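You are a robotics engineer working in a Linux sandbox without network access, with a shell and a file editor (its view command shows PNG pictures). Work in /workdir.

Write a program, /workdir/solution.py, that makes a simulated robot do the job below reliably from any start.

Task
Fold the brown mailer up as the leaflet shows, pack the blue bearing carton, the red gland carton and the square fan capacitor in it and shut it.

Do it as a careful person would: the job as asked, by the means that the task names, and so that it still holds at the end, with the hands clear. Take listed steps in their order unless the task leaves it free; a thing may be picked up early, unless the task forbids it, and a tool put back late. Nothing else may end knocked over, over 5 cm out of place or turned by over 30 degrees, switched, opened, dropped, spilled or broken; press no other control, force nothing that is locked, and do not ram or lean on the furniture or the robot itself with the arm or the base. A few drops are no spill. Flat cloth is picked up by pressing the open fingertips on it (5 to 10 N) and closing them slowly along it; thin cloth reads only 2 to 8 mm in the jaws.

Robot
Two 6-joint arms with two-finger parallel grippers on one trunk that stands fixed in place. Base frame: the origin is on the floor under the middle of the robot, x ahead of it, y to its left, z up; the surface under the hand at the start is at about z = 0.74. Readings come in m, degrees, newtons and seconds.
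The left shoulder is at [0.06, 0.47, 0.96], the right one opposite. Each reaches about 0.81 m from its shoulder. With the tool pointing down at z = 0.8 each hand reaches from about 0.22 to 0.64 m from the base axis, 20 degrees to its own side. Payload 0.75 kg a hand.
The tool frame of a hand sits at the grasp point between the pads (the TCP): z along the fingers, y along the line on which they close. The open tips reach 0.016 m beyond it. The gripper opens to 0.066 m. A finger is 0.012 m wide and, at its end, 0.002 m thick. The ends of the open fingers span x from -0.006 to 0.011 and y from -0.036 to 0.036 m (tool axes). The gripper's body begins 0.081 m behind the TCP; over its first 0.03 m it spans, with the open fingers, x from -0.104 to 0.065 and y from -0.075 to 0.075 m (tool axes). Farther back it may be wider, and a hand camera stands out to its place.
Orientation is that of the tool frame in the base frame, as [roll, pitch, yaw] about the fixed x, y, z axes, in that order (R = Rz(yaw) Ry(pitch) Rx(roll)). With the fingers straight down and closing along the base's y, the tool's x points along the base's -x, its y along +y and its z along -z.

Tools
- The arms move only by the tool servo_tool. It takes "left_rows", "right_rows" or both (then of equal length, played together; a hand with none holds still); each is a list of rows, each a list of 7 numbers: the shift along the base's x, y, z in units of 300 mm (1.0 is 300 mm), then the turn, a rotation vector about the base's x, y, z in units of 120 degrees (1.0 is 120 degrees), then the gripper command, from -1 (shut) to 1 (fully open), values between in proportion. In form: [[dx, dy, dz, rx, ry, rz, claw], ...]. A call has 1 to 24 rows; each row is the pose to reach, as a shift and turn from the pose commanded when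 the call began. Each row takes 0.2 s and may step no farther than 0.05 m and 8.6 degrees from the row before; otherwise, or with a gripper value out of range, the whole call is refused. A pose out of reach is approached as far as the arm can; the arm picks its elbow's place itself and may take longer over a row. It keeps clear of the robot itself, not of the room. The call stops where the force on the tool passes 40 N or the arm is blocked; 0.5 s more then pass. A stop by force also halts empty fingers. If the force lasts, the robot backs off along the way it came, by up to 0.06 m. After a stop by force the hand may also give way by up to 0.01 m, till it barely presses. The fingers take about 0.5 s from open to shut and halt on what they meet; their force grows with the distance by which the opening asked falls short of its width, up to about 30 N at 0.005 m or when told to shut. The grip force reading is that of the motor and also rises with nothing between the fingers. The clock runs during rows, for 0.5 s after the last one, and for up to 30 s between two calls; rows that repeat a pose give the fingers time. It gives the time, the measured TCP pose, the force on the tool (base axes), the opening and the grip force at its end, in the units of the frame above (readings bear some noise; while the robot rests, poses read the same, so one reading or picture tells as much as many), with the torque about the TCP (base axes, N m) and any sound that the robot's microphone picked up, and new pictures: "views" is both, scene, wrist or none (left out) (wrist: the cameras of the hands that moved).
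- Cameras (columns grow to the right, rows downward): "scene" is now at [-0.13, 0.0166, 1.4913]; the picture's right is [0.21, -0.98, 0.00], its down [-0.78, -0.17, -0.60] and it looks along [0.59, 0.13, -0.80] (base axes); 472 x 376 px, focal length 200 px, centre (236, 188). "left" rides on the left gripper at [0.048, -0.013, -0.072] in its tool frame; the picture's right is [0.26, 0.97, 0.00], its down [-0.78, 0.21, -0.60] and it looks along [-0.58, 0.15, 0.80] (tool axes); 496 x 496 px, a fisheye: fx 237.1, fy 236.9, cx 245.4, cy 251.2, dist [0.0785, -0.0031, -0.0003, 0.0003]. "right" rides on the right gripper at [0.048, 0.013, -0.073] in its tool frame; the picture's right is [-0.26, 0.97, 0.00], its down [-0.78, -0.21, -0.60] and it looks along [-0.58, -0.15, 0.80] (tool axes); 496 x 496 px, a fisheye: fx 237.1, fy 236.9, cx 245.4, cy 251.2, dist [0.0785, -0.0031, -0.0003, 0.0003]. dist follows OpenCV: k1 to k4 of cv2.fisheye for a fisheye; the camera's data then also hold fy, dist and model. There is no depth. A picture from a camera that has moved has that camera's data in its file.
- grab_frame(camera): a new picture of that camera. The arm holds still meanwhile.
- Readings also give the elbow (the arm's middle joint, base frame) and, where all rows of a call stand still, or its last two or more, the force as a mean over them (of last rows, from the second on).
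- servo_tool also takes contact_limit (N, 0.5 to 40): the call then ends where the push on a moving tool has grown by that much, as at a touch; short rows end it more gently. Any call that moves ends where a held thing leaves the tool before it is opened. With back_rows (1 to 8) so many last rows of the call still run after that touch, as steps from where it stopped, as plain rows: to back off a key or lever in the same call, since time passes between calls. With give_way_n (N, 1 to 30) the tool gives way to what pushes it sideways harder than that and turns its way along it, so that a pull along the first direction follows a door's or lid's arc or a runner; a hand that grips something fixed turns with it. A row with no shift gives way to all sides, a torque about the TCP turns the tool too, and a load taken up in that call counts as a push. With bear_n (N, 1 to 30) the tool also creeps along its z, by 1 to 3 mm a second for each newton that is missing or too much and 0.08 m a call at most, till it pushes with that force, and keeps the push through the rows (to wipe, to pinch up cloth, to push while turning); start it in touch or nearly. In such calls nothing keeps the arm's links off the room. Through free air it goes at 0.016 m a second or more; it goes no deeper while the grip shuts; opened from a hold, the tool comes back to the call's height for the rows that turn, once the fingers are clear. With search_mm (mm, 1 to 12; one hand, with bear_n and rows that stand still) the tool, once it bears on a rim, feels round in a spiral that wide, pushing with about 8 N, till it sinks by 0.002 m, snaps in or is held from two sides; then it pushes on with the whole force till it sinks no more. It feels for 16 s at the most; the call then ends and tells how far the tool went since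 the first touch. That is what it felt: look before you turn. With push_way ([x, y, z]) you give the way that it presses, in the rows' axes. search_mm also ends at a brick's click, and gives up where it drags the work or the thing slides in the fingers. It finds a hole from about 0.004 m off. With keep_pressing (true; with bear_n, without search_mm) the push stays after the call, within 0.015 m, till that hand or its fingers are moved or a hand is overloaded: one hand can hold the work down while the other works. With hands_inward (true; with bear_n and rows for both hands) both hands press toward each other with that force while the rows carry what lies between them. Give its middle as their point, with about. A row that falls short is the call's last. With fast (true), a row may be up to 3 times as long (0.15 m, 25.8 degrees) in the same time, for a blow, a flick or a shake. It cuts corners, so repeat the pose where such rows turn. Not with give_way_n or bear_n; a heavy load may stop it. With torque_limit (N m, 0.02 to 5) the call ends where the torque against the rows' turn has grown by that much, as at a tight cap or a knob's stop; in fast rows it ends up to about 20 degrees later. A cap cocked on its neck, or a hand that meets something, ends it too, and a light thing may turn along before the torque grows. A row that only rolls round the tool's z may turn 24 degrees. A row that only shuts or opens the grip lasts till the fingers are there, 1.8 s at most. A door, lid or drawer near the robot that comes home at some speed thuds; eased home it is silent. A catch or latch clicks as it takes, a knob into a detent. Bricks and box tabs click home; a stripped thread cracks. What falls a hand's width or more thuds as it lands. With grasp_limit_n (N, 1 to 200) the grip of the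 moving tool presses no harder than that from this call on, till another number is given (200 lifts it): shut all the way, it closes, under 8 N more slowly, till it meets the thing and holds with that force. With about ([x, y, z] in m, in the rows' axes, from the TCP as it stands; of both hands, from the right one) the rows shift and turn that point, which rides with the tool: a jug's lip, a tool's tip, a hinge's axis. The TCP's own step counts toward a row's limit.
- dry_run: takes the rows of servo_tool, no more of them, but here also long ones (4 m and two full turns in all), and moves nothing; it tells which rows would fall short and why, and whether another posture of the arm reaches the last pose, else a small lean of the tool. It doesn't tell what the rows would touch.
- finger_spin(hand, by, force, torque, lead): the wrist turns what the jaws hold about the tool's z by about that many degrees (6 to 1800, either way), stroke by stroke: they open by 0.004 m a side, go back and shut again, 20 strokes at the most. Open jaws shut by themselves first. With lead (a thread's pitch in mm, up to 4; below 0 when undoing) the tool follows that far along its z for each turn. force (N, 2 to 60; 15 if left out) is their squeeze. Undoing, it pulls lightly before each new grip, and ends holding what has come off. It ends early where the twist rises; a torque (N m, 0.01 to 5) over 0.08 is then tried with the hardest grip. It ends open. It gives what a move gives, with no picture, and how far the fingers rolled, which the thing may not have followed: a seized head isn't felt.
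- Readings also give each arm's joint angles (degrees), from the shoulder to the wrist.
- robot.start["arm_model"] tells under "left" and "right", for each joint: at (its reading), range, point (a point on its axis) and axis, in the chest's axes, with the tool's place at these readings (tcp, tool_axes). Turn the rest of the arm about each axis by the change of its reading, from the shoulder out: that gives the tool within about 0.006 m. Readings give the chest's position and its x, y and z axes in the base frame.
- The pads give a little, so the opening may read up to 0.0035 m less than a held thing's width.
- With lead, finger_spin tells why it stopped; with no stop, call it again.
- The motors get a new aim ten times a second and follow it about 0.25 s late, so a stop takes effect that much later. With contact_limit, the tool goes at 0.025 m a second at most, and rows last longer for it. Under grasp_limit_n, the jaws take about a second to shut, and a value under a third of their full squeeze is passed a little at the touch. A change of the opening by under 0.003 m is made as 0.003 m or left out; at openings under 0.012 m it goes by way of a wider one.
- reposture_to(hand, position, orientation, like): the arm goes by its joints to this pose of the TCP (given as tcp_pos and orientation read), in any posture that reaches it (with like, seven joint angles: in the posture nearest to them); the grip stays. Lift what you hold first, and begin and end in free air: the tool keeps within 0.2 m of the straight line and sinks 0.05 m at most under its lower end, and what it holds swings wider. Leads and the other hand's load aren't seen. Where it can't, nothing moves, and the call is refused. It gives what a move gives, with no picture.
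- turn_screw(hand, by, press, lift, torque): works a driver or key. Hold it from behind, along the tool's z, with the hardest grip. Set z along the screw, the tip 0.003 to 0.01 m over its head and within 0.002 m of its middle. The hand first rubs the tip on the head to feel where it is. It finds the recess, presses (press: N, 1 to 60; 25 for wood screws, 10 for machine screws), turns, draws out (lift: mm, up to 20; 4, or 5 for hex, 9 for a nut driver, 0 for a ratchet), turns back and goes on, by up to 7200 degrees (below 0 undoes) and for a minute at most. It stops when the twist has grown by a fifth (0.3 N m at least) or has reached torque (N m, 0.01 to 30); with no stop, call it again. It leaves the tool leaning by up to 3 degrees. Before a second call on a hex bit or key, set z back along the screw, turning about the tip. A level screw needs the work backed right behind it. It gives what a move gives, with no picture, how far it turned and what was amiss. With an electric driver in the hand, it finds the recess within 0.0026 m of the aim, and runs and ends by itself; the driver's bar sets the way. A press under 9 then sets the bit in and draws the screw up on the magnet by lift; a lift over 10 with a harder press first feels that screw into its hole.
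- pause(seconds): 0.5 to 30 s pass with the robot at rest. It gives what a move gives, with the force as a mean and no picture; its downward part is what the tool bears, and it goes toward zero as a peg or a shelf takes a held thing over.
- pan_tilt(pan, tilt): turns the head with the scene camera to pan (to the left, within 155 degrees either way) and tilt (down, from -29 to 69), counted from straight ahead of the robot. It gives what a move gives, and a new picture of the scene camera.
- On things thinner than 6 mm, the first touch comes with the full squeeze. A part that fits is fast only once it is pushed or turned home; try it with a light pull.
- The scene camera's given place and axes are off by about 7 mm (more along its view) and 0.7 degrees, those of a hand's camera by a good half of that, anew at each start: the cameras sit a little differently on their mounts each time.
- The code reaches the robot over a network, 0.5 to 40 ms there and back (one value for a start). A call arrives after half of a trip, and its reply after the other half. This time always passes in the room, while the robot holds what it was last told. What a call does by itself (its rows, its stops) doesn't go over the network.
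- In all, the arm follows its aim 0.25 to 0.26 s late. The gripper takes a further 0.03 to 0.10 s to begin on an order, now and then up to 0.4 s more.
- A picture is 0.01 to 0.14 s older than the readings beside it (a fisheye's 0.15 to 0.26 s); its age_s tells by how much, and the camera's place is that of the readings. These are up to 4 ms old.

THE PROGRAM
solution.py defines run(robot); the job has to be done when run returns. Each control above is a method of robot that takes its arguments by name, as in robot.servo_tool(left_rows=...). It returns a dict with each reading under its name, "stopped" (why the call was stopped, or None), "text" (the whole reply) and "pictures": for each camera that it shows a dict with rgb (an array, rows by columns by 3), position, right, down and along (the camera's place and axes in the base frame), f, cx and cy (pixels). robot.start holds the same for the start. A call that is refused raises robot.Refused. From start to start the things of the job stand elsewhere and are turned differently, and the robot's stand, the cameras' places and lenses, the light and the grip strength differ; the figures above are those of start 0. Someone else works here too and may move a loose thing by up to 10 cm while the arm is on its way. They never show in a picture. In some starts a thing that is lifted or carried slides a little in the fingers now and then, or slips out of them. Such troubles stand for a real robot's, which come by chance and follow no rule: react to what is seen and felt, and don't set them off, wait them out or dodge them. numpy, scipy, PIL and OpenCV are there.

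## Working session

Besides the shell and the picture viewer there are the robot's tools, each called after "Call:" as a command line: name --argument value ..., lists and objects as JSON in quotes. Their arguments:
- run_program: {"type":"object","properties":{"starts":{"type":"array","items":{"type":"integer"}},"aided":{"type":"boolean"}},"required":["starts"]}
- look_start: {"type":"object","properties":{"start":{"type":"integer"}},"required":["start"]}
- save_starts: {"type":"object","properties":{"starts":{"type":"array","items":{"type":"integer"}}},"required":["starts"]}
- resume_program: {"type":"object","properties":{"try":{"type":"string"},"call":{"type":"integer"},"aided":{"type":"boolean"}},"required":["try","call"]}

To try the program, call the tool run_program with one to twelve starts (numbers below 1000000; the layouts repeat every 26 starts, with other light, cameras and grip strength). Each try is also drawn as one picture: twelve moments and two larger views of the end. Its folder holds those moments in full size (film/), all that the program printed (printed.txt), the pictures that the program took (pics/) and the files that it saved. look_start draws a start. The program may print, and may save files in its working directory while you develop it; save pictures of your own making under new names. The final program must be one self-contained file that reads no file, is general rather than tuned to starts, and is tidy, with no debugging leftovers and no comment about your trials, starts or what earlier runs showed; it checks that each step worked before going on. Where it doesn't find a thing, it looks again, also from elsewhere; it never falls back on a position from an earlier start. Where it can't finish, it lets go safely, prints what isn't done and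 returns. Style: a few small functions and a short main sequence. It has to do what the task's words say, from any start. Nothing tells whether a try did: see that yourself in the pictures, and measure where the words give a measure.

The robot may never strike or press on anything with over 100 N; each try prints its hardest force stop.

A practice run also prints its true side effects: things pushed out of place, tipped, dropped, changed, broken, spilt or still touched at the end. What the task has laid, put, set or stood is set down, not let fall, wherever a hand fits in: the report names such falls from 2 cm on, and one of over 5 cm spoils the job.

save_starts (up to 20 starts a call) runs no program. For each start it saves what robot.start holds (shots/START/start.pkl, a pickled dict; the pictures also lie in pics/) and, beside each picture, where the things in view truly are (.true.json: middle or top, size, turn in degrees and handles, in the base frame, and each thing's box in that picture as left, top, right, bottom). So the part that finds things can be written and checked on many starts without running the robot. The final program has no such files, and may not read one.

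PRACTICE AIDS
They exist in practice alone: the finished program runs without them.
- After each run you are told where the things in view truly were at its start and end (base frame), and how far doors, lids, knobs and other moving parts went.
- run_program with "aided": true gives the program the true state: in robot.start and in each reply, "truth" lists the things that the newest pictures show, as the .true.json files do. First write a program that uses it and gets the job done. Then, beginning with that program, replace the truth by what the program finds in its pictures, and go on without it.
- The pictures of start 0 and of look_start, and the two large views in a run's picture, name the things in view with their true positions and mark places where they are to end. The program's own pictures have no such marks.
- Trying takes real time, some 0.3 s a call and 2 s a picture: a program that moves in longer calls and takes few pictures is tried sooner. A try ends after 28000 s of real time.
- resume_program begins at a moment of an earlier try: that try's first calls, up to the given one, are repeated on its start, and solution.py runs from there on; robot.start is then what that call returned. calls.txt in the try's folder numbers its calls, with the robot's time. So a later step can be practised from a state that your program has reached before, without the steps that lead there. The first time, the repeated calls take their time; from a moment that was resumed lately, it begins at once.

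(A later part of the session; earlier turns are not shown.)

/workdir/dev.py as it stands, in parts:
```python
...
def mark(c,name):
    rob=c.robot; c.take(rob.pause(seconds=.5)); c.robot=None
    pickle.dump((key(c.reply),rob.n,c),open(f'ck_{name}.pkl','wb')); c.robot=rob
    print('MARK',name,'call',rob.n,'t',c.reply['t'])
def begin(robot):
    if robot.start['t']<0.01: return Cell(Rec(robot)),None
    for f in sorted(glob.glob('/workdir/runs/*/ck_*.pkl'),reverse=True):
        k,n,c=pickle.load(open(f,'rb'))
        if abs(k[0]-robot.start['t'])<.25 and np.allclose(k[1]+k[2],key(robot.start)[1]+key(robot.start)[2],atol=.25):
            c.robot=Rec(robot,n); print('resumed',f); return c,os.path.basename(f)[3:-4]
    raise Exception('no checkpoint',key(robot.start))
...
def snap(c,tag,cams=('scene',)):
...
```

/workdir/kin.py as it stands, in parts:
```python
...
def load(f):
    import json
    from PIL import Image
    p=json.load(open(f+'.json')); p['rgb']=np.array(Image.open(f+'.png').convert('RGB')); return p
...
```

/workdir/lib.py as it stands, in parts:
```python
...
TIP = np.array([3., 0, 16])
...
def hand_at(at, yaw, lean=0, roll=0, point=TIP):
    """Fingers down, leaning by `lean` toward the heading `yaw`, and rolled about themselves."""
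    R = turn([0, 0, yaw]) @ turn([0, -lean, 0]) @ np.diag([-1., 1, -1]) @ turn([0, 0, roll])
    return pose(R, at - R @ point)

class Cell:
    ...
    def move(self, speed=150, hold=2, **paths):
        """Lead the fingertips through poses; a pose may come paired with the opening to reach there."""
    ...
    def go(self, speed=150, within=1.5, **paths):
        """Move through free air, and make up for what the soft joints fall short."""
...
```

```bash
cd /workdir && ls && cat lib.py
```

```text
__pycache__
c1.npy
c1.pkl
cal1.py
carve.py
dev.py
err1.py
err2.py
err3.py
err4.py
err5.py
fing.py
kin.py
lib.py
model.py
mont.py
pics
rect.py
runs
shots
show.py
solution.py
start0
tmpl.py
v
import numpy as np
import cv2
from scipy.optimize import least_squares
from scipy.spatial.transform import Rotation

inv = np.linalg.inv
norm = np.linalg.norm
HANDS = ('left', 'right')
SIDE = {'left': 1, 'right': -1}
TABLE = 740.0
CARD = 3.0

# ---------------------------------------------------------------- rigid motions (mm, degrees)

def turn(vector):
    return cv2.Rodrigues(np.radians(np.asarray(vector, float)))[0]

def turn_of(R):
    return Rotation.from_matrix(R[:3, :3]).as_rotvec(degrees=True)

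def pose(R=np.eye(3), p=(0, 0, 0)):
    T = np.eye(4)
    T[:3, :3], T[:3, 3] = R, p
    return T

def nudge(x):
    return pose(turn(x[:3]), x[3:])

def about(point, vector):
    R = turn(vector)
    return pose(R, point - R @ point)

def apply(T, points):
    return np.asarray(points, float) @ T[:3, :3].T + T[:3, 3]

def unit(v):
    v = np.asarray(v, float)
    return v / (norm(v, axis=-1, keepdims=True) + 1e-12)

def planar(x, y, yaw):
    return pose(turn([0, 0, yaw]), [x, y, TABLE])

def yaw_of(T):
    return np.degrees(np.arctan2(T[1, 0], T[0, 0]))

def blend(A, B, s, point=np.zeros(3)):
    R = turn(turn_of(B[:3, :3] @ A[:3, :3].T) * s) @ A[:3, :3]
    return pose(R, (1 - s) * apply(A, point) + s * apply(B, point) - R @ point)

# ---------------------------------------------------------------- cameras

def project(pic, P):
    if 'dist' not in pic:
        return P[..., :2] / np.maximum(P[..., 2:], 1) * pic['f'] + [pic['cx'], pic['cy']]
    r = np.hypot(P[..., 0], P[..., 1]) + 1e-9
    t = np.arctan2(r, P[..., 2])
    bent = t * np.polyval([*pic['dist'][::-1], 1], t * t)
    return P[..., :2] * (bent / r)[..., None] * [pic['f'], pic['fy']] + [pic['cx'], pic['cy']]

def stated_camera(pic):
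    R = Rotation.from_matrix(np.array([pic['right'], pic['down'], pic['along']]).T).as_matrix()
    return pose(R, np.array(pic['position']) * 1000)

def sample(image, px):
    px = px.astype(np.float32)
    return cv2.remap(image, px[..., 0], px[..., 1], cv2.INTER_LINEAR)

def edge_normals(pic, T, P, tangent, outward):
    at = project(pic, apply(T, P))
    n = unit(project(pic, apply(T, P + tangent)) - at)[:, ::-1] * [1, -1]
    return at, n * np.sign(((project(pic, apply(T, P + outward)) - at) * n).sum(1))[:, None]

def find_steps(image, at, n, reach, gate=None):
    """Where the image falls most steeply along each normal: the places and the heights of the steps."""
    o = np.arange(-reach - 1.5, reach + 1.51, .25)
    line = at[:, None] + o[:, None] * n[:, None]
    s = sample(image, line)
    fall = s[:, :-8] - s[:, 8:]
    if gate is not None:
        fall = fall * gate(line[:, :-8], line[:, 8:])
    i, k = fall[:, 2:-2].argmax(1) + 2, np.arange(len(at))
    a, b, c = fall[k, i - 2], fall[k, i], fall[k, i + 2]
    off = o[i + 4] + np.clip(.25 * (a - c) / (a - 2 * b + c - 1e-6), -.5, .5)
    return at + off[:, None] * n, np.where(abs(off) < reach - .1, b, 0)

# ---------------------------------------------------------------- the mailer

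def both_v(half):
    return half + [(u, -v) for u, v in half[::-1]]

def both_u(half):
    return half + [(-u, v) for u, v in half[::-1]]

def blank():
    """Each panel: parent, a point of its crease, the crease's axis, outline (u to the lid, v to the left)."""
    ear = [(59.5, 95), (59.5, 143), (64, 147.3), (101.5, 147.3), (115.5, 123), (118, 95)]
    wing = [(122.5, 87), (123.5, 97), (128, 107), (139.5, 120), (153, 131), (169, 141), (204, 141), (223, 87)]
    panels = {
        'base': (None, None, None, both_v([(56.5, 98.2), (-56.5, 98.2)])),
        'back': ('base', (56.5, 0), (0, -1), both_v([(56.5, 95), (119.5, 95)])),
        'front': ('base', (-56.5, 0), (0, 1), both_v([(-56.5, 95), (-119.5, 95), (-119.5, 10), (-112.5, 7)])),
        'lid': ('back', (119.5, 0), (0, -1), both_v([(119.5, 87.3), (229.5, 87.3)])),
        'tuck': ('lid', (229.5, 0), (0, -1), both_v([(229.5, 82.7), (268, 82.8), (277, 79.8), (283.3, 73), (286.3, 62)]))}
    for hand, s in SIDE.items():
        for name, parent, v, outline in (
                ('back ear', 'back', 95, ear), ('front ear', 'front', 95, [(-u, v) for u, v in ear]),
                ('wing', 'lid', 87, wing), ('outer', 'base', 98.2, both_u([(58, 98.2), (58, 161.3)])),
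                ('top', hand + ' outer', 161.3, both_u([(54.2, 161.3), (54, 168.2)])),
                ('inner', hand + ' top', 168.2, both_u([(54, 168.2), (50.7, 229.7)]))):
            panels[hand + ' ' + name] = (parent, (0, s * v), (s, 0), [(u, s * v) for u, v in outline])
    return panels

PANELS = blank()
OUTLINES = {name: np.array(p[3], np.float32) for name, p in PANELS.items()}

def panel_frames(angles):
    frames = {'base': np.eye(4)}
    for name, (parent, point, axis, _) in list(PANELS.items())[1:]:
        frames[name] = frames[parent] @ about(np.r_[point, CARD / 2], np.r_[axis, 0] * angles.get(name, 0))
    return frames

def within(outline, p):
    return cv2.pointPolygonTest(outline, (float(p[0]), float(p[1])), False) >= 0

def rim(name, step=4):
    """Points along a panel's outline with their outward normals."""
    q, out = OUTLINES[name], []
    for a, b in zip(q, np.roll(q, -1, 0)):
        n, count = unit([b[1] - a[1], a[0] - b[0]]), int(norm(b - a) / step)
        n *= -1 if within(q, (a + b) / 2 + n * .3) else 1
        out += [[*(a + (b - a) * (k + .5) / count), CARD, *n, 0] for k in range(count)]
    return np.array(out)

FLAT_RIM = np.array([r for name in PANELS for r in rim(name)
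                     if not any(within(q, r[:2] + r[3:5] * d) for q in OUTLINES.values() for d in (1, 3, 6))])

def top_view(pic, camera, centre, size, step, z=TABLE + CARD):
    g = np.arange(-size, size + step / 2, step)
    X, Y = np.meshgrid(centre[0] + g, centre[1] + g, indexing='ij')
    P = np.stack([X, Y, np.full_like(X, z)], -1)
    return sample(pic['rgb'].astype(np.float32), project(pic, apply(inv(camera), P))), P

def search_flat(pic, camera, centre, size, yaws, step=4.):
    """The flat blank's place on the table by its outline against the green top."""
    rgb, P = top_view(pic, camera, centre, size + 320, step)
    tan = np.clip((rgb[..., 0] - rgb[..., 1]) / (rgb.sum(2) + 30) * 25 + .3, -1, 1) * (rgb.max(2) > 70)
    half, best = int(320 / step), (-np.inf,)
    for yaw in yaws:
        shape = np.zeros((2 * half + 1,) * 2, np.float32)
        for q in OUTLINES.values():
            px = (q @ turn([0, 0, yaw])[:2, :2].T / step + half)[:, ::-1]
            cv2.fillPoly(shape, [np.round(px * 16).astype(np.int32)], 1, shift=4)
        shape -= cv2.GaussianBlur(shape, (0, 0), 20 / step)
        score = cv2.matchTemplate(tan.astype(np.float32), shape, cv2.TM_CCORR) / abs(shape).sum()
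        i, j = np.unravel_index(score.argmax(), score.shape)
        if score[i, j] > best[0]:
            best = score[i, j], planar(*P[i + half, j + half, :2], yaw)
    return best[1], best[0]

def fit_flat(pic, T, reaches=(12, 6, 3, 2), spread=(4, 20)):
    """The flat blank in the camera's frame, from a guess T; with the fit's information matrix and its points."""
    rgb, guess = pic['rgb'].astype(np.float32), T
    red = cv2.GaussianBlur(rgb[..., 0] - .5 * rgb[..., 1], (0, 0), .6)
    lit = cv2.erode((cv2.GaussianBlur(rgb.max(2), (0, 0), 1) > 66).astype(np.float32), np.ones((3, 3)))
    N = FLAT_RIM[:, 3:]
    for reach in reaches:
        P = FLAT_RIM[:, :3].copy()
        P[((inv(T)[:3, 3] - P) * N).sum(1) > 0, 2] = 0
        at, n = edge_normals(pic, T, P, np.cross(N, [0, 0, 1]), N)
        seen, height = find_steps(red, at, n, reach)
        ok = (height > 12) & (sample(lit, (seen + n * 3)[None])[0] > .9)
        def misfit(x):
            U = nudge(x) @ T
            off = U @ inv(guess)
            return np.r_[((project(pic, apply(U, P[ok])) - seen[ok]) * n[ok]).sum(1),
                         turn_of(off) / spread[0] * .3, off[:3, 3] / spread[1] * .3]
        fit = least_squares(misfit, np.zeros(6), loss='cauchy', f_scale=max(.4, reach / 5), diff_step=None)
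        T = nudge(fit.x) @ T
    return T, fit.jac.T @ fit.jac, int((abs(fit.fun[:-6]) < .6).sum())

# ---------------------------------------------------------------- the arms

TIP = np.array([3., 0, 16])
OPEN = 66.
DEAD_BAND = np.array([.2, 1.1, .45, .25, .25, .25])
JOINTS = [0, 1, 3, 4, 5, 6]

def finger_edges(width):
    """Points on the outline of both fingers as the hand's camera sees it, with tangents and outward ways."""
    out = []
    for s in (1, -1):
        a, b, inner, heel, outer, core = (np.array([x, s * (y + width / 2), z]) for x, y, z in (
            (8, 0, 16), (-1.8, 0, 16), (-23.5, 6, -44.5), (8, 2.1, 16), (16.2, 19.6, -24.5), (2, 4, 0)))
        for p, q, steps in ((a, b, np.linspace(.25, .75, 5)), (b, inner, np.linspace(.08, .9, 14)), (heel, outer, np.linspace(.08, .8, 14))):
            out += [[p + t * (q - p), unit(q - p), (p + t * (q - p) - core) * .1] for t in steps]
    return np.array(out).transpose(1, 0, 2)

class Arm:
    def __init__(self, name, start):
        self.name, self.side = name, SIDE[name]
        model, chest = start['arm_model'][name], np.array(start['chest position'])
        self.zero, self.limits = np.array(model['at'])[JOINTS], np.array(model['range'])[JOINTS]
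        self.points, self.axes = (np.array(model['point'])[JOINTS] + chest) * 1000, unit(np.array(model['axis'])[JOINTS])
        self.tool = pose(Rotation.from_matrix(np.array(model['tool_axes']).T).as_matrix(), (model['tcp'] + chest) * 1000)
        self.offsets, self.bias, self.grip = np.zeros(6), np.array([0, -1., 0, 0, 0, 0]), OPEN
        self.read(start)
        self.mount = inv(self.reading) @ stated_camera(start['pictures'][name])
        self.mount[:3, 3] = 48.3, -12.8 * self.side, -73
        self.command, self.aim, self.trail = self.reading, self.q, np.zeros(6)

    def forward(self, q, jacobian=False):
        T, points, axes = np.eye(4), [], []
        for point, axis, angle in zip(self.points, self.axes, q - self.zero):
            points.append(apply(T, point))
            axes.append(T[:3, :3] @ axis)
            T = T @ about(point, axis * angle)
        T = T @ self.tool
        if jacobian:
            return T, np.vstack([np.transpose(axes), np.radians(np.cross(axes, T[:3, 3] - points).T)])
        return T

    def inverse(self, X, q):
        weights = np.array([3, 3, 3, 1, 1, 1])
        for _ in range(25):
            T, J = self.forward(q, True)
            e, J = np.r_[turn_of(X[:3, :3] @ T[:3, :3].T), X[:3, 3] - T[:3, 3]] * weights, J * weights[:, None]
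            if abs(e).max() < .01:
                break
            step = np.linalg.solve(J.T @ J + .01 * np.eye(6), J.T @ e)
            q = np.clip(q + step * min(1, 15 / abs(step).max()), *self.limits.T)
        return q

    def read(self, reply):
        R = Rotation.from_euler('xyz', reply[self.name + '_orientation'], degrees=True).as_matrix()
        self.reading = pose(R, np.array(reply[self.name + '_tcp_pos']) * 1000)
        self.q = self.inverse(self.reading, np.array(reply[self.name + '_joint angles'])[JOINTS])
        self.width = reply[self.name + '_width'] * 1000

    @property
    def pose(self):
        return self.forward(self.q + self.offsets)

    @property
    def target(self):
        return self.forward(self.aim + self.offsets)

    def fit_mount(self, shots):
        """Find how the camera sits on the hand from the fingers' outline in its pictures."""
        x = np.zeros(6)
        for reach in (16, 8, 4, 2):
            found = []
            for pic, width in shots:
                green = cv2.GaussianBlur(pic['rgb'][..., 1].astype(np.float32), (0, 0), .6)
                P, tangent, outward = finger_edges(width)
                at, n = edge_normals(pic, inv(self.mount @ nudge(x)), P, tangent, outward)
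                seen, height = find_steps(-green, at, n, reach, lambda a, b: sample(green, a) < 85)
                found.append((pic, P[height > 15], seen[height > 15], n[height > 15]))
            def misfit(x):
                T = inv(self.mount @ nudge(x))
                return np.concatenate([((project(pic, apply(T, P)) - seen) * n).sum(1) for pic, P, seen, n in found] + [x / [1, 1, 1, 6, 6, 12]])
            x = least_squares(misfit, x, loss='cauchy', f_scale=max(.4, reach / 5)).x
        self.mount = self.mount @ nudge(x)
        return x

def tool(at, along, across, point=TIP):
    """The hand's pose with its `point` at `at`, the fingers pointing `along` and closing `across`."""
    z = unit(along)
    y = unit(across - z * (z @ across))
    R = np.array([np.cross(y, z), y, z]).T
    return pose(R, at - R @ point)

def hand_at(at, yaw, lean=0, roll=0, point=TIP):
    """Fingers down, leaning by `lean` toward the heading `yaw`, and rolled about themselves."""
    R = turn([0, 0, yaw]) @ turn([0, -lean, 0]) @ np.diag([-1., 1, -1]) @ turn([0, 0, roll])
    return pose(R, at - R @ point)

class Cell:
    def __init__(self, robot):
        self.robot, self.reply = robot, robot.start
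        self.arms = {name: Arm(name, robot.start) for name in HANDS}
        self.box, self.scene_fix, self.views, self.angles = None, np.eye(4), [], {}

    def take(self, reply):
        self.reply = reply
        for arm in self.arms.values():
            arm.read(reply)

    def jump(self, name, X):
        arm = self.arms[name]
        arm.aim = arm.inverse(X, arm.q + arm.offsets) - arm.offsets
        arm.command = arm.forward(arm.aim + arm.bias)
        self.take(self.robot.reposture_to(hand=name, position=list(arm.command[:3, 3] / 1000),
                  orientation=list(Rotation.from_matrix(arm.command[:3, :3]).as_euler('xyz', degrees=True)), like=list(np.insert(arm.aim, 2, 0))))

    def move(self, speed=150, hold=2, **paths):
        """Lead the fingertips through poses; a pose may come paired with the opening to reach there."""
        paths = {name: [p if isinstance(p, tuple) else (p, None) for p in (path if isinstance(path, list) else [path])] for name, path in paths.items()}
        last = {name: (self.arms[name].target, self.arms[name].grip) for name in paths}
        steps = {name: [] for name in paths}
        for k in range(max(map(len, paths.values()))):
            legs = {}
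            for name, path in paths.items():
                X, grip = path[min(k, len(path) - 1)]
                legs[name] = last[name], (last[name][0] if X is None else X, last[name][1] if grip is None else grip)
                last[name] = legs[name][1]
            count = int(max(max(norm(apply(A, TIP) - apply(B, TIP)) / speed / .2, norm(turn_of(B @ inv(A))) / 6, abs(g - h) / 25) for (A, g), (B, h) in legs.values()) + .999) or 1
            for name, ((A, g), (B, h)) in legs.items():
                steps[name] += [(blend(A, B, s, TIP), g + s * (h - g)) for s in np.arange(1, count + 1) / count]
        return self.play({name: self.commands(self.arms[name], s, hold) for name, s in steps.items()})

    def commands(self, arm, steps, hold):
        """Poses to command so that the joints, which trail by their friction, pass through the steps."""
        out = []
        for X, grip in steps:
            q = arm.inverse(X, arm.aim + arm.offsets) - arm.offsets
            arm.trail = np.clip(arm.trail + (q - arm.aim) * 10, -1, 1)
            arm.aim, arm.grip = q, grip
            out.append((arm.forward(q + arm.trail * DEAD_BAND + arm.bias), grip))
        return out + out[-1:] * hold

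    def play(self, commands):
        while commands:
            rows = {}
            for name, todo in commands.items():
                arm = self.arms[name]
                rows[name + '_rows'] = [[*(X[:3, 3] - arm.command[:3, 3]) / 300, *turn_of(X @ inv(arm.command)) / 120, float(np.clip(grip / OPEN * 2 - 1, -1, 1))] for X, grip in todo[:24]]
            self.take(self.robot.servo_tool(**rows))
            odd = [l[:170] for l in self.reply['text'].split('\n') if 'reach' in l or 'stopped' in l or 'sound' in l or 'hear' in l]
            if odd:
                print('   !!', self.reply['t'], odd)
            if self.reply['stopped'] or 'out of reach' in self.reply['text']:
                for name in commands:
                    arm = self.arms[name]
                    arm.command = arm.reading if self.reply['stopped'] else arm.forward(arm.q + arm.bias + arm.trail * DEAD_BAND)
                    arm.aim = arm.q
                return False
            for name, todo in commands.items():
                self.arms[name].command = todo[:24][-1][0]
            commands = {name: todo[24:] for name, todo in commands.items() if todo[24:]}
        return True

    def go(self, speed=150, within=1.5, **paths):
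        """Move through free air, and make up for what the soft joints fall short."""
        done = self.move(speed, **paths)
        goals = {name: self.arms[name].target for name in paths}
        for _ in range(3):
            for name in goals if done else ():
                arm = self.arms[name]
                if hasattr(self, 'lags'):
                    self.lags.append((name, arm.aim, arm.q, arm.trail, arm.bias))
                arm.bias = arm.bias + np.clip(arm.aim - arm.q, -1, 1) * .8 * (abs(arm.trail) > .9)
            goals = {name: X for name, X in goals.items() if norm(apply(X, TIP) - apply(self.arms[name].pose, TIP)) > within}
            if not done or not goals:
                break
            for name in goals:
                self.arms[name].aim = self.arms[name].q
            done = self.move(**goals)
        return done

    def grab(self, name):
        return self.robot.grab_frame(camera=name)['pictures'][name]

    def camera(self, name, pic):
        if name == 'scene':
            return stated_camera(pic) @ self.scene_fix
        return self.arms[name].pose @ self.arms[name].mount

    def survey(self, stations):
        """Look at the flat blank from several stations and fit the joints' zero errors to what is seen."""
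        for k, (at, yaw, lean, roll) in enumerate(stations):
            self.go(within=30, **{name: hand_at([at[0] + self.box[0, 3], s * at[1] + self.box[1, 3], TABLE + at[2]], s * yaw, lean, s * roll) for name, s in SIDE.items()})
            pics = {name: self.grab(name) for name in HANDS}
            for name, pic in pics.items():
                arm = self.arms[name]
                if not any(v[0] == name for v in self.views):
                    print('mount', arm.fit_mount([(pic, arm.width)]))
                camera = self.camera(name, pic)
                guess, score = search_flat(pic, camera, self.box[:2, 3], 40, yaw_of(self.box) + np.arange(-10, 11, 2))
                T, information, count = fit_flat(pic, inv(camera) @ guess)
                print(name, round(score, 2), count)
                if count > 70:
                    self.views.append((name, arm.q, T, information))
        self.adjust()

    def adjust(self):
        start = np.r_[self.arms['left'].offsets, self.arms['right'].offsets, self.box[:2, 3], yaw_of(self.box)]
        slack = np.diag(np.square([.12, .12, .12, .6, .6, .6]))
        def misfit(x):
            out = [x[:12] / np.tile([1, 1, 1, 2, 2, 4], 2)]
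            for name, q, T, information in self.views:
                arm = self.arms[name]
                off = inv(arm.forward(q + (x[:6] if name == 'left' else x[6:12])) @ arm.mount) @ planar(*x[12:]) @ inv(T)
                out.append(np.linalg.cholesky(inv(inv(information) * .3 + slack)).T @ np.r_[turn_of(off), off[:3, 3]])
            return np.concatenate(out)
        fit = least_squares(misfit, start, loss='soft_l1', f_scale=2)
        x = fit.x
        self.arms['left'].offsets, self.arms['right'].offsets, self.box = x[:6], x[6:12], planar(*x[12:])
        print('adjust', x, np.std(fit.fun[12:]))
```

```bash
cd /workdir && cat dev.py && cat solution.py && cat show.py && ls runs
```

```text
import pickle, glob, os, numpy as np
from lib import *
np.set_printoptions(suppress=True,precision=1,linewidth=200)
class Rec:
    """wraps the robot: counts calls, keeps a log"""
    def __init__(s,robot,n=0): s._r=robot; s.n=n; s.start=robot.start; s.Refused=robot.Refused; s.log=[]; s.truth=None
    def __getattr__(s,k):
        f=getattr(s._r,k)
        def g(**a):
            r=f(**a); s.n+=1
            if r.get('truth'): s.truth=r['truth']
            return r
        return g
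def key(r): return (round(r['t'],1),tuple(r['left_joint angles']),tuple(r['right_joint angles']))
def mark(c,name):
    rob=c.robot; c.take(rob.pause(seconds=.5)); c.robot=None
    pickle.dump((key(c.reply),rob.n,c),open(f'ck_{name}.pkl','wb')); c.robot=rob
    print('MARK',name,'call',rob.n,'t',c.reply['t'])
def begin(robot):
    if robot.start['t']<0.01: return Cell(Rec(robot)),None
    for f in sorted(glob.glob('/workdir/runs/*/ck_*.pkl'),reverse=True):
        k,n,c=pickle.load(open(f,'rb'))
        if abs(k[0]-robot.start['t'])<.25 and np.allclose(k[1]+k[2],key(robot.start)[1]+key(robot.start)[2],atol=.25):
            c.robot=Rec(robot,n); print('resumed',f); return c,os.path.basename(f)[3:-4]
    raise Exception('no checkpoint',key(robot.start))
SH={'brown mailer ':'','left ':'L','right ':'R',' wall':'',' ear':'E','lid wing':'wing',' flap':'','wall ':''}
def truth(c):
    out={}
    for t in c.robot.truth or []:
        n=t['name']
        if 'now' in t:
            for a,b in SH.items(): n=n.replace(a,b)
            out[n]=t['now']
        elif n=='brown mailer': out['box']=(t['centre'],t['yaw']+90,t['tilt'])
    return out
def tipof(c,h): return apply(inv(c.box)@c.arms[h].pose,TIP)
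def snap(c,tag,cams=('scene',)):
    T={}; pics={}
    for cam in cams:
        pic=c.grab(cam); T.update(truth(c)); pics[cam]=(pic,c.camera(cam,pic))
    c.nsnap=getattr(c,'nsnap',0)+1
    pickle.dump((pics,c.box,{h:(a.pose,a.width) for h,a in c.arms.items()},T,dict(c.angles)),open(f'snap_{c.nsnap:03d}_{tag}.pkl','wb'))
    print(tag,'L',tipof(c,'left'),round(c.arms['left'].width,1),'R',tipof(c,'right'),round(c.arms['right'].width,1),' '.join(f'{k}={v}' for k,v in T.items() if k=='box' or abs(v)>1))
    return T
import sys; sys.path.insert(0,'/workdir')
from dev import *
def fin(w,s): return TIP+[0,s*(w/2+2),0]
def run(robot):
    c,at=begin(robot); B=c.box
    P=lambda v,z:B@hand_at([0,v,z],-90,58,-90,fin(66,1))
    now=lambda:apply(inv(B)@c.arms['left'].pose,fin(66,1))
    c.move(speed=30,right=B@hand_at([0,-20,-6],90,10))
    c.go(speed=30,within=.5,left=P(236,5))
    c.go(speed=20,within=.5,left=P(236,1))
    c.move(speed=20,left=[P(v,z) for v,z in ((233,.7),(226,.7),(226,8),(224,15),(220,25),(212,38))])
    snap(c,'held',('left',))
    c.move(speed=40,left=P(240,38)); snap(c,'free',('left',))
    c.robot.pause(seconds=10); snap(c,'free10',('left',))
    mark(c,'l1')
    Q=lambda v,z:B@hand_at([0,v,z],-90,50)
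    c.move(left=P(250,50)); c.move(left=(Q(250,50),0))
    c.go(left=Q(245,5)); c.move(speed=30,left=[Q(215,4)]);  snap(c,'under',('left',))
    for v,z in ((195,25),(178,35),(160,40),(135,38),(120,20),(115,8)):
        c.move(speed=60,left=[Q(200,25),Q(175,40),Q(v,z)] if v<160 else Q(v,z)); snap(c,'held',('left','scene'))
        c.move(speed=60,left=[Q(165,50),Q(235,30)] if v<160 else Q(235,z)); snap(c,'free',('left',))
        c.robot.pause(seconds=10); snap(c,'free10',('left',))
        c.move(speed=60,left=Q(230,8))
    mark(c,'l2')
import sys,glob,pickle,numpy as np,cv2
from PIL import Image
from lib import *
def wire(im,pic,cam,box,ang,k):
    F=panel_frames(ang)
    for n,q in OUTLINES.items():
        for a,b in zip(q,np.roll(q,-1,0)):
            Q=np.c_[np.linspace(a,b,8),np.full(8,1.5)]
            cv2.polylines(im,[(((project(pic,apply(inv(cam)@box@F[n],Q))+.5)*k-.5)*16).astype(np.int32)],False,(255,0,255),1,cv2.LINE_AA,4)
def show(run,sel=None,cols=4,size=400,cams=None,out='v/a.png'):
    ims=[]
    for f in sorted(glob.glob(f'runs/{run}*/snap_*.pkl')):
        n=int(f.split('snap_')[1][:3])
        if sel and n not in sel: continue
        pics,box,arms,T,ang=pickle.load(open(f,'rb'))
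        for cam,(pic,C) in pics.items():
            if cams and cam not in cams: continue
            im=pic['rgb']
            if cam=='scene':
                x,y=project(pic,apply(inv(C)@box,[30,0,40])).astype(int); r=int(pic['f']*.3)
                im=cv2.copyMakeBorder(im,200,200,200,200,0)[y-r+200:y+r+200,x-r+200:x+r+200]
            else: im=im[::-1,::-1]
            im=cv2.resize(np.ascontiguousarray(im),(size,size),interpolation=cv2.INTER_CUBIC if im.shape[0]<size else cv2.INTER_AREA)
            cv2.putText(im,f.split('snap_')[1][:-4]+' '+cam[0],(2,12),0,.45,(255,255,0)); ims.append(im)
    ims+=[np.zeros_like(ims[0])]*(-len(ims)%cols)
    Image.fromarray(np.vstack([np.hstack(ims[i:i+cols]) for i in range(0,len(ims),cols)])).save(out)
if __name__=='__main__':
    a=sys.argv+[None]*5
    show(a[1],eval(a[2]) if a[2] else None,int(a[3] or 4),int(a[4] or 400),a[5])
003_start0
004_start0
005_start12
006_start12
007_start12
008_start12
009_start12
```

View /workdir/start0/pics/000_scene.png

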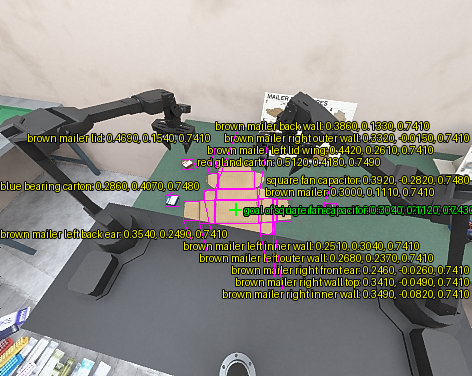

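```bash
cd /workdir && ls v shots/12 shots/12/pics runs/009_start12 && cat shots/12/pics/*scene*.true.json | python3 -c "
import sys,json
d=json.load(sys.stdin)
for t in (d if isinstance(d,list) else d.get('things',d)): print(t)
"
```

```text
runs/009_start12:
calls.txt
ck_l1.pkl
ck_l2.pkl
film
film.png
pics
printed.txt
snap_001_held.pkl
snap_002_free.pkl
snap_003_free10.pkl
snap_004_under.pkl
snap_005_held.pkl
snap_006_free.pkl
snap_007_free10.pkl
snap_008_held.pkl
snap_009_free.pkl
snap_010_free10.pkl
snap_011_held.pkl
snap_012_free.pkl
snap_013_free10.pkl
snap_014_held.pkl
snap_015_free.pkl
snap_016_free10.pkl
snap_017_held.pkl
snap_018_free.pkl
snap_019_free10.pkl
snap_020_held.pkl
snap_021_free.pkl
snap_022_free10.pkl
solution.py

shots/12:
pics
start.pkl

shots/12/pics:
000_left.json
000_left.png
000_left.true.json
000_right.json
000_right.png
000_right.true.json
000_scene.json
000_scene.png
000_scene.true.json

v:
a.png
b.png
r0.png
scenes0.png
scenes18.png
scenes9.png
{'name': 'brown mailer', 'centre': [0.346, -0.017, 0.741], 'size': [0.196, 0.113, 0.003], 'yaw': -84.0, 'tilt': 0, 'foot_top_z': [0.74, 0.743], 'box': [210, 190, 267, 222]}
{'name': 'blue bearing carton', 'centre': [0.673, 0.179, 0.748], 'size': [0.046, 0.046, 0.016], 'yaw': -92.0, 'tilt': 0, 'foot_top_z': [0.74, 0.756], 'box': [187, 137, 196, 147]}
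{'name': 'brown mailer inside', 'top': [0.35, -0.017, 0.743], 'size': [0.152, 0.086], 'yaw': -84.0}
{'name': 'red gland carton', 'centre': [0.477, 0.211, 0.749], 'size': [0.042, 0.042, 0.018], 'yaw': 100.0, 'tilt': 0, 'foot_top_z': [0.74, 0.758], 'box': [174, 170, 186, 183]}
{'name': 'square fan capacitor', 'centre': [0.595, -0.32, 0.748], 'size': [0.047, 0.037, 0.017], 'yaw': 16.0, 'tilt': 0, 'foot_top_z': [0.74, 0.757], 'box': [303, 148, 315, 159]}
{'name': 'brown mailer right outer wall', 'centre': [0.358, -0.146, 0.741], 'moves': 'turns', 'axis': [-1.0, -0.1, 0.0], 'pivot': [0.355, -0.115, 0.741], 'now': -0.0, 'shut_open': [90.0, 0.0], 'box': [262, 188, 285, 216]}
{'name': 'brown mailer right front ear', 'centre': [0.271, -0.145, 0.741], 'handles': [[0.277, -0.164, 0.741]], 'moves': 'turns', 'axis': [-1.0, -0.1, 0.0], 'pivot': [0.266, -0.12, 0.741], 'now': -0.0, 'shut_open': [90.0, 0.0], 'box': [267, 216, 284, 232]}
{'name': 'brown mailer right wall top', 'centre': [0.362, -0.181, 0.741], 'moves': 'turns', 'axis': [-1.0, -0.1, 0.0], 'pivot': [0.361, -0.178, 0.741], 'now': 0.0, 'shut_open': [90.0, 0.0], 'box': [278, 189, 286, 214]}
{'name': 'brown mailer right inner wall', 'centre': [0.365, -0.215, 0.741], 'handles': [[0.367, -0.238, 0.741]], 'moves': 'turns', 'axis': [-1.0, -0.1, 0.0], 'pivot': [0.362, -0.184, 0.741], 'now': 0.0, 'shut_open': [90.0, 0.0], 'box': [280, 188, 303, 214]}
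{'name': 'brown mailer right back ear', 'centre': [0.443, -0.128, 0.741], 'handles': [[0.441, -0.148, 0.741]], 'moves': 'turns', 'axis': [-1.0, -0.1, 0.0], 'pivot': [0.443, -0.103, 0.741], 'now': 0.0, 'shut_open': [90.0, 0.0], 'box': [259, 178, 274, 190]}
{'name': 'brown mailer front wall', 'centre': [0.258, -0.026, 0.741], 'moves': 'turns', 'axis': [-0.1, 1.0, 0.0], 'pivot': [0.289, -0.022, 0.741], 'now': -0.0, 'shut_open': [90.0, 0.0], 'box': [213, 216, 270, 237]}
{'name': 'brown mailer back wall', 'centre': [0.433, -0.009, 0.741], 'moves': 'turns', 'axis': [0.1, -1.0, 0.0], 'pivot': [0.402, -0.012, 0.741], 'now': -0.0, 'shut_open': [90.0, 0.0], 'box': [211, 177, 261, 195]}
{'name': 'brown mailer left outer wall', 'centre': [0.333, 0.112, 0.741], 'moves': 'turns', 'axis': [1.0, 0.1, 0.0], 'pivot': [0.336, 0.081, 0.741], 'now': -0.0, 'shut_open': [90.0, 0.0], 'box': [193, 195, 212, 224]}
{'name': 'brown mailer left wall top', 'centre': [0.33, 0.147, 0.741], 'moves': 'turns', 'axis': [1.0, 0.1, 0.0], 'pivot': [0.33, 0.144, 0.741], 'now': 0.0, 'shut_open': [90.0, 0.0], 'box': [192, 197, 194, 223]}
{'name': 'brown mailer left inner wall', 'centre': [0.326, 0.181, 0.741], 'handles': [[0.324, 0.204, 0.741]], 'moves': 'turns', 'axis': [1.0, 0.1, 0.0], 'pivot': [0.329, 0.15, 0.741], 'now': 0.0, 'shut_open': [90.0, 0.0], 'box': [173, 197, 192, 224]}
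{'name': 'brown mailer right lid wing', 'centre': [0.53, -0.11, 0.741], 'handles': [[0.544, -0.131, 0.741]], 'moves': 'turns', 'axis': [-1.0, -0.1, 0.0], 'pivot': [0.526, -0.087, 0.741], 'now': 0.0, 'shut_open': [90.0, 0.0], 'box': [253, 159, 267, 177]}
```

```bash
cd /workdir && cat > solution.py <<'EOF'
import sys; sys.path.insert(0,'/workdir')
from dev import *
def fin(w,s): return TIP+[0,s*(w/2+2),0]
def run(robot):
    c,at=begin(robot); B=c.box
    P=lambda v,z,l=58:B@hand_at([0,v,z],-90,l,-90,fin(66,1))
    c.move(speed=30,right=B@hand_at([0,-20,-6],90,10))
    c.go(speed=30,within=.5,left=P(236,5))
    c.go(speed=20,within=.5,left=P(236,1))
    c.move(speed=20,left=[P(v,z) for v,z in ((233,.7),(226,.7),(226,8),(224,15),(220,25),(212,38))])
    c.move(speed=40,left=[P(195,45),P(180,45)]); snap(c,'held',('left',))
    c.move(speed=60,left=P(225,40)); snap(c,'free',('left',))
    mark(c,'l1')
    for v,z in ((165,42),(150,38),(135,25)):
        c.move(speed=60,left=[P(200,35),P(175,42),P(v,z)]); snap(c,'held',('left',))
        c.move(speed=60,left=[P(175,48),P(215,40)]); snap(c,'free',('left',))
    c.robot.pause(seconds=20); snap(c,'free20',('left','scene'))
    mark(c,'l2')
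EOF
```

```text
(no output)
```

Call:
resume_program --try "007_start12" --call 28 --aided true

```text
start 12: the program ran to its end; ended at 87 s after 30 calls; force stops 0; side effects: spares box is still touched; picture: runs/010_start12/film.png
truly, at the start (base frame, m): brown mailer middle [0.346, -0.017, 0.741], turned -84.0 degrees; blue bearing carton middle [0.673, 0.179, 0.748], turned -92.0 degrees; brown mailer inside top [0.35, -0.017, 0.743], turned -84.0 degrees; red gland carton middle [0.477, 0.211, 0.749], turned 100.0 degrees; square fan capacitor middle [0.595, -0.32, 0.748], turned 16.0 degrees; brown mailer right outer wall middle [0.358, -0.146, 0.741], turned to -0.0 degrees (shut 90.0, open 0.0); brown mailer right front ear middle [0.271, -0.145, 0.741], turned to -0.0 degrees (shut 90.0, open 0.0); brown mailer right wall top middle [0.362, -0.181, 0.741], turned to 0.0 degrees (shut 90.0, open 0.0); brown mailer right inner wall middle [0.365, -0.215, 0.741], turned to 0.0 degrees (shut 90.0, open 0.0); brown mailer right back ear middle [0.443, -0.128, 0.741], turned to 0.0 degrees (shut 90.0, open 0.0); brown mailer front wall middle [0.258, -0.026, 0.741], turned to -0.0 degrees (shut 90.0, open 0.0); brown mailer back wall middle [0.433, -0.009, 0.741], turned to -0.0 degrees (shut 90.0, open 0.0); brown mailer left outer wall middle [0.333, 0.112, 0.741], turned to -0.0 degrees (shut 90.0, open 0.0); brown mailer left wall top middle [0.33, 0.147, 0.741], turned to 0.0 degrees (shut 90.0, open 0.0); brown mailer left inner wall middle [0.326, 0.181, 0.741], turned to 0.0 degrees (shut 90.0, open 0.0); brown mailer right lid wing middle [0.53, -0.11, 0.741], turned to 0.0 degrees (shut 90.0, open 0.0)
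truly, at the end (base frame, m): brown mailer middle [0.349, -0.024, 0.741], turned -85.0 degrees; blue bearing carton middle [0.673, 0.179, 0.748], turned -92.0 degrees; brown mailer inside top [0.353, -0.023, 0.743], turned -85.0 degrees; red gland carton middle [0.477, 0.211, 0.749], turned 100.0 degrees; square fan capacitor middle [0.595, -0.32, 0.748], turned 16.0 degrees; brown mailer left inner wall middle [0.333, 0.154, 0.772], turned to 68.6 degrees (shut 90.0, open 0.0); brown mailer back wall middle [0.437, -0.016, 0.741], turned to 0.0 degrees (shut 90.0, open 0.0); brown mailer front wall middle [0.262, -0.032, 0.742], turned to 0.2 degrees (shut 90.0, open 0.0); brown mailer left wall top middle [0.334, 0.14, 0.743], turned to 1.4 degrees (shut 90.0, open 0.0); brown mailer left outer wall middle [0.337, 0.106, 0.742], turned to 0.9 degrees (shut 90.0, open 0.0); brown mailer right outer wall middle [0.361, -0.153, 0.742], turned to 0.2 degrees (shut 90.0, open 0.0); brown mailer right back ear middle [0.447, -0.135, 0.742], turned to 0.0 degrees (shut 90.0, open 0.0); brown mailer right front ear middle [0.274, -0.151, 0.742], turned to 0.0 degrees (shut 90.0, open 0.0); brown mailer left front ear middle [0.252, 0.088, 0.742], turned to -0.0 degrees (shut 90.0, open 0.0); brown mailer left back ear middle [0.425, 0.104, 0.742], turned to 0.0 degrees (shut 90.0, open 0.0); brown mailer right wall top middle [0.364, -0.188, 0.742], turned to -0.1 degrees (shut 90.0, open 0.0)
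truly, parts that move: brown mailer right outer wall turns from 90 (shut) to 0 (open) degrees: -0 at the start, -0 to 0.2 on the way, 0.2 at the end; brown mailer right front ear turns from 90 (shut) to 0 (open) degrees: -0 at the start, -0 to -0 on the way, 0 at the end; brown mailer right wall top turns from 90 (shut) to 0 (open) degrees: 0 at the start, -0.1 to 0 on the way, -0.1 at the end; brown mailer right inner wall turns from 90 (shut) to 0 (open) degrees: 0 at the start, 0 to 0 on the way, 0 at the end; brown mailer right back ear turns from 90 (shut) to 0 (open) degrees: 0 at the start, 0 to 0 on the way, 0 at the end; brown mailer front wall turns from 90 (shut) to 0 (open) degrees: -0 at the start, -0 to 0.2 on the way, 0.2 at the end; brown mailer back wall turns from 90 (shut) to 0 (open) degrees: -0 at the start, -0 to -0 on the way, 0 at the end; brown mailer left outer wall turns from 90 (shut) to 0 (open) degrees: -0 at the start, -0.1 to 6.4 on the way, 0.9 at the end
resumed /workdir/runs/007_start12/ck_pre.pkl
held L [  3.3 155.5  89.5] 63.7 R [  5.8 -16.8   2.8] 0.0 box=([0.349, -0.024, 0.741], 5.0, 0) Linner=79.0
free L [ -1.5 205.5  74.5] 66.1 R [  5.8 -16.7   2.8] 0.0 box=([0.349, -0.024, 0.741], 5.0, 0) Linner=37.8
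MARK l1 call 42 t 50.9
held L [ -1.6 148.2  69.2] 66.1 R [  5.8 -16.6   2.8] 0.0 box=([0.349, -0.024, 0.741], 5.0, 0) Linner=68.1 Ltop=8.0 Louter=6.4
free L [ -1.6 196.5  71.5] 66.1 R [  5.8 -16.6   2.8] 0.0 box=([0.349, -0.024, 0.741], 5.0, 0) Linner=37.8 Ltop=1.3
held L [ -1.8 133.7  65.5] 66.1 R [  5.8 -16.6   2.8] 0.0 box=([0.349, -0.024, 0.741], 5.0, 0) Linner=92.2 Ltop=12.4 Louter=5.8
free L [ -1.6 195.5  71.6] 66.1 R [  5.8 -16.5   2.8] 0.0 box=([0.349, -0.024, 0.741], 5.0, 0) Linner=45.0 Ltop=1.3
held L [ -0.9 119.1  51. ] 66.1 R [  5.8 -16.5   2.8] 0.0 box=([0.349, -0.024, 0.741], 5.0, 0) Linner=135.7 Louter=1.7 Ltop=9.4
free L [ -0.9 196.2  71.6] 66.1 R [  5.8 -16.5   2.8] 0.0 box=([0.349, -0.024, 0.741], 5.0, 0) Linner=68.6 Ltop=1.4
free20 L [ -0.9 196.2  71.6] 66.1 R [  5.8 -16.5   2.8] 0.0 box=([0.349, -0.024, 0.741], 5.0, 0) Linner=68.6 Ltop=1.4
MARK l2 call 58 t 87.4
```

```bash
cd /workdir
cat > solution.py <<'EOF'
import sys; sys.path.insert(0,'/workdir')
from dev import *
def fin(w,s): return TIP+[0,s*(w/2+2),0]
def run(robot):
    c,at=begin(robot); B=c.box
    P=lambda v,z,l=58:B@hand_at([0,v,z],-90,l,-90,fin(66,1))
    for v,z in ((125,15),(120,7)):
        c.move(speed=60,left=[P(200,35),P(175,42),P(150,38),P(v,z)]); snap(c,'held',('left',))
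        c.move(speed=60,left=[P(150,38),P(175,48),P(215,40)]); snap(c,'free',('left',))
    mark(c,'l3')
    # push it back open with the tip
    Q=lambda v,z:B@hand_at([0,v,z],-90,10,-90)
    c.move(left=P(215,100)); c.move(left=(Q(200,110),0)); c.move(left=[Q(120,110),Q(120,45)]); snap(c,'in',('left',))
    for v,z in ((185,40),(205,22),(210,6)):
        c.move(speed=60,left=[Q(160,45),Q(v,z)]); snap(c,'held',('left',))
        c.move(speed=60,left=[Q(160,45),Q(120,45)]); snap(c,'free',('left',))
EOF
```

```text
(no output)
```

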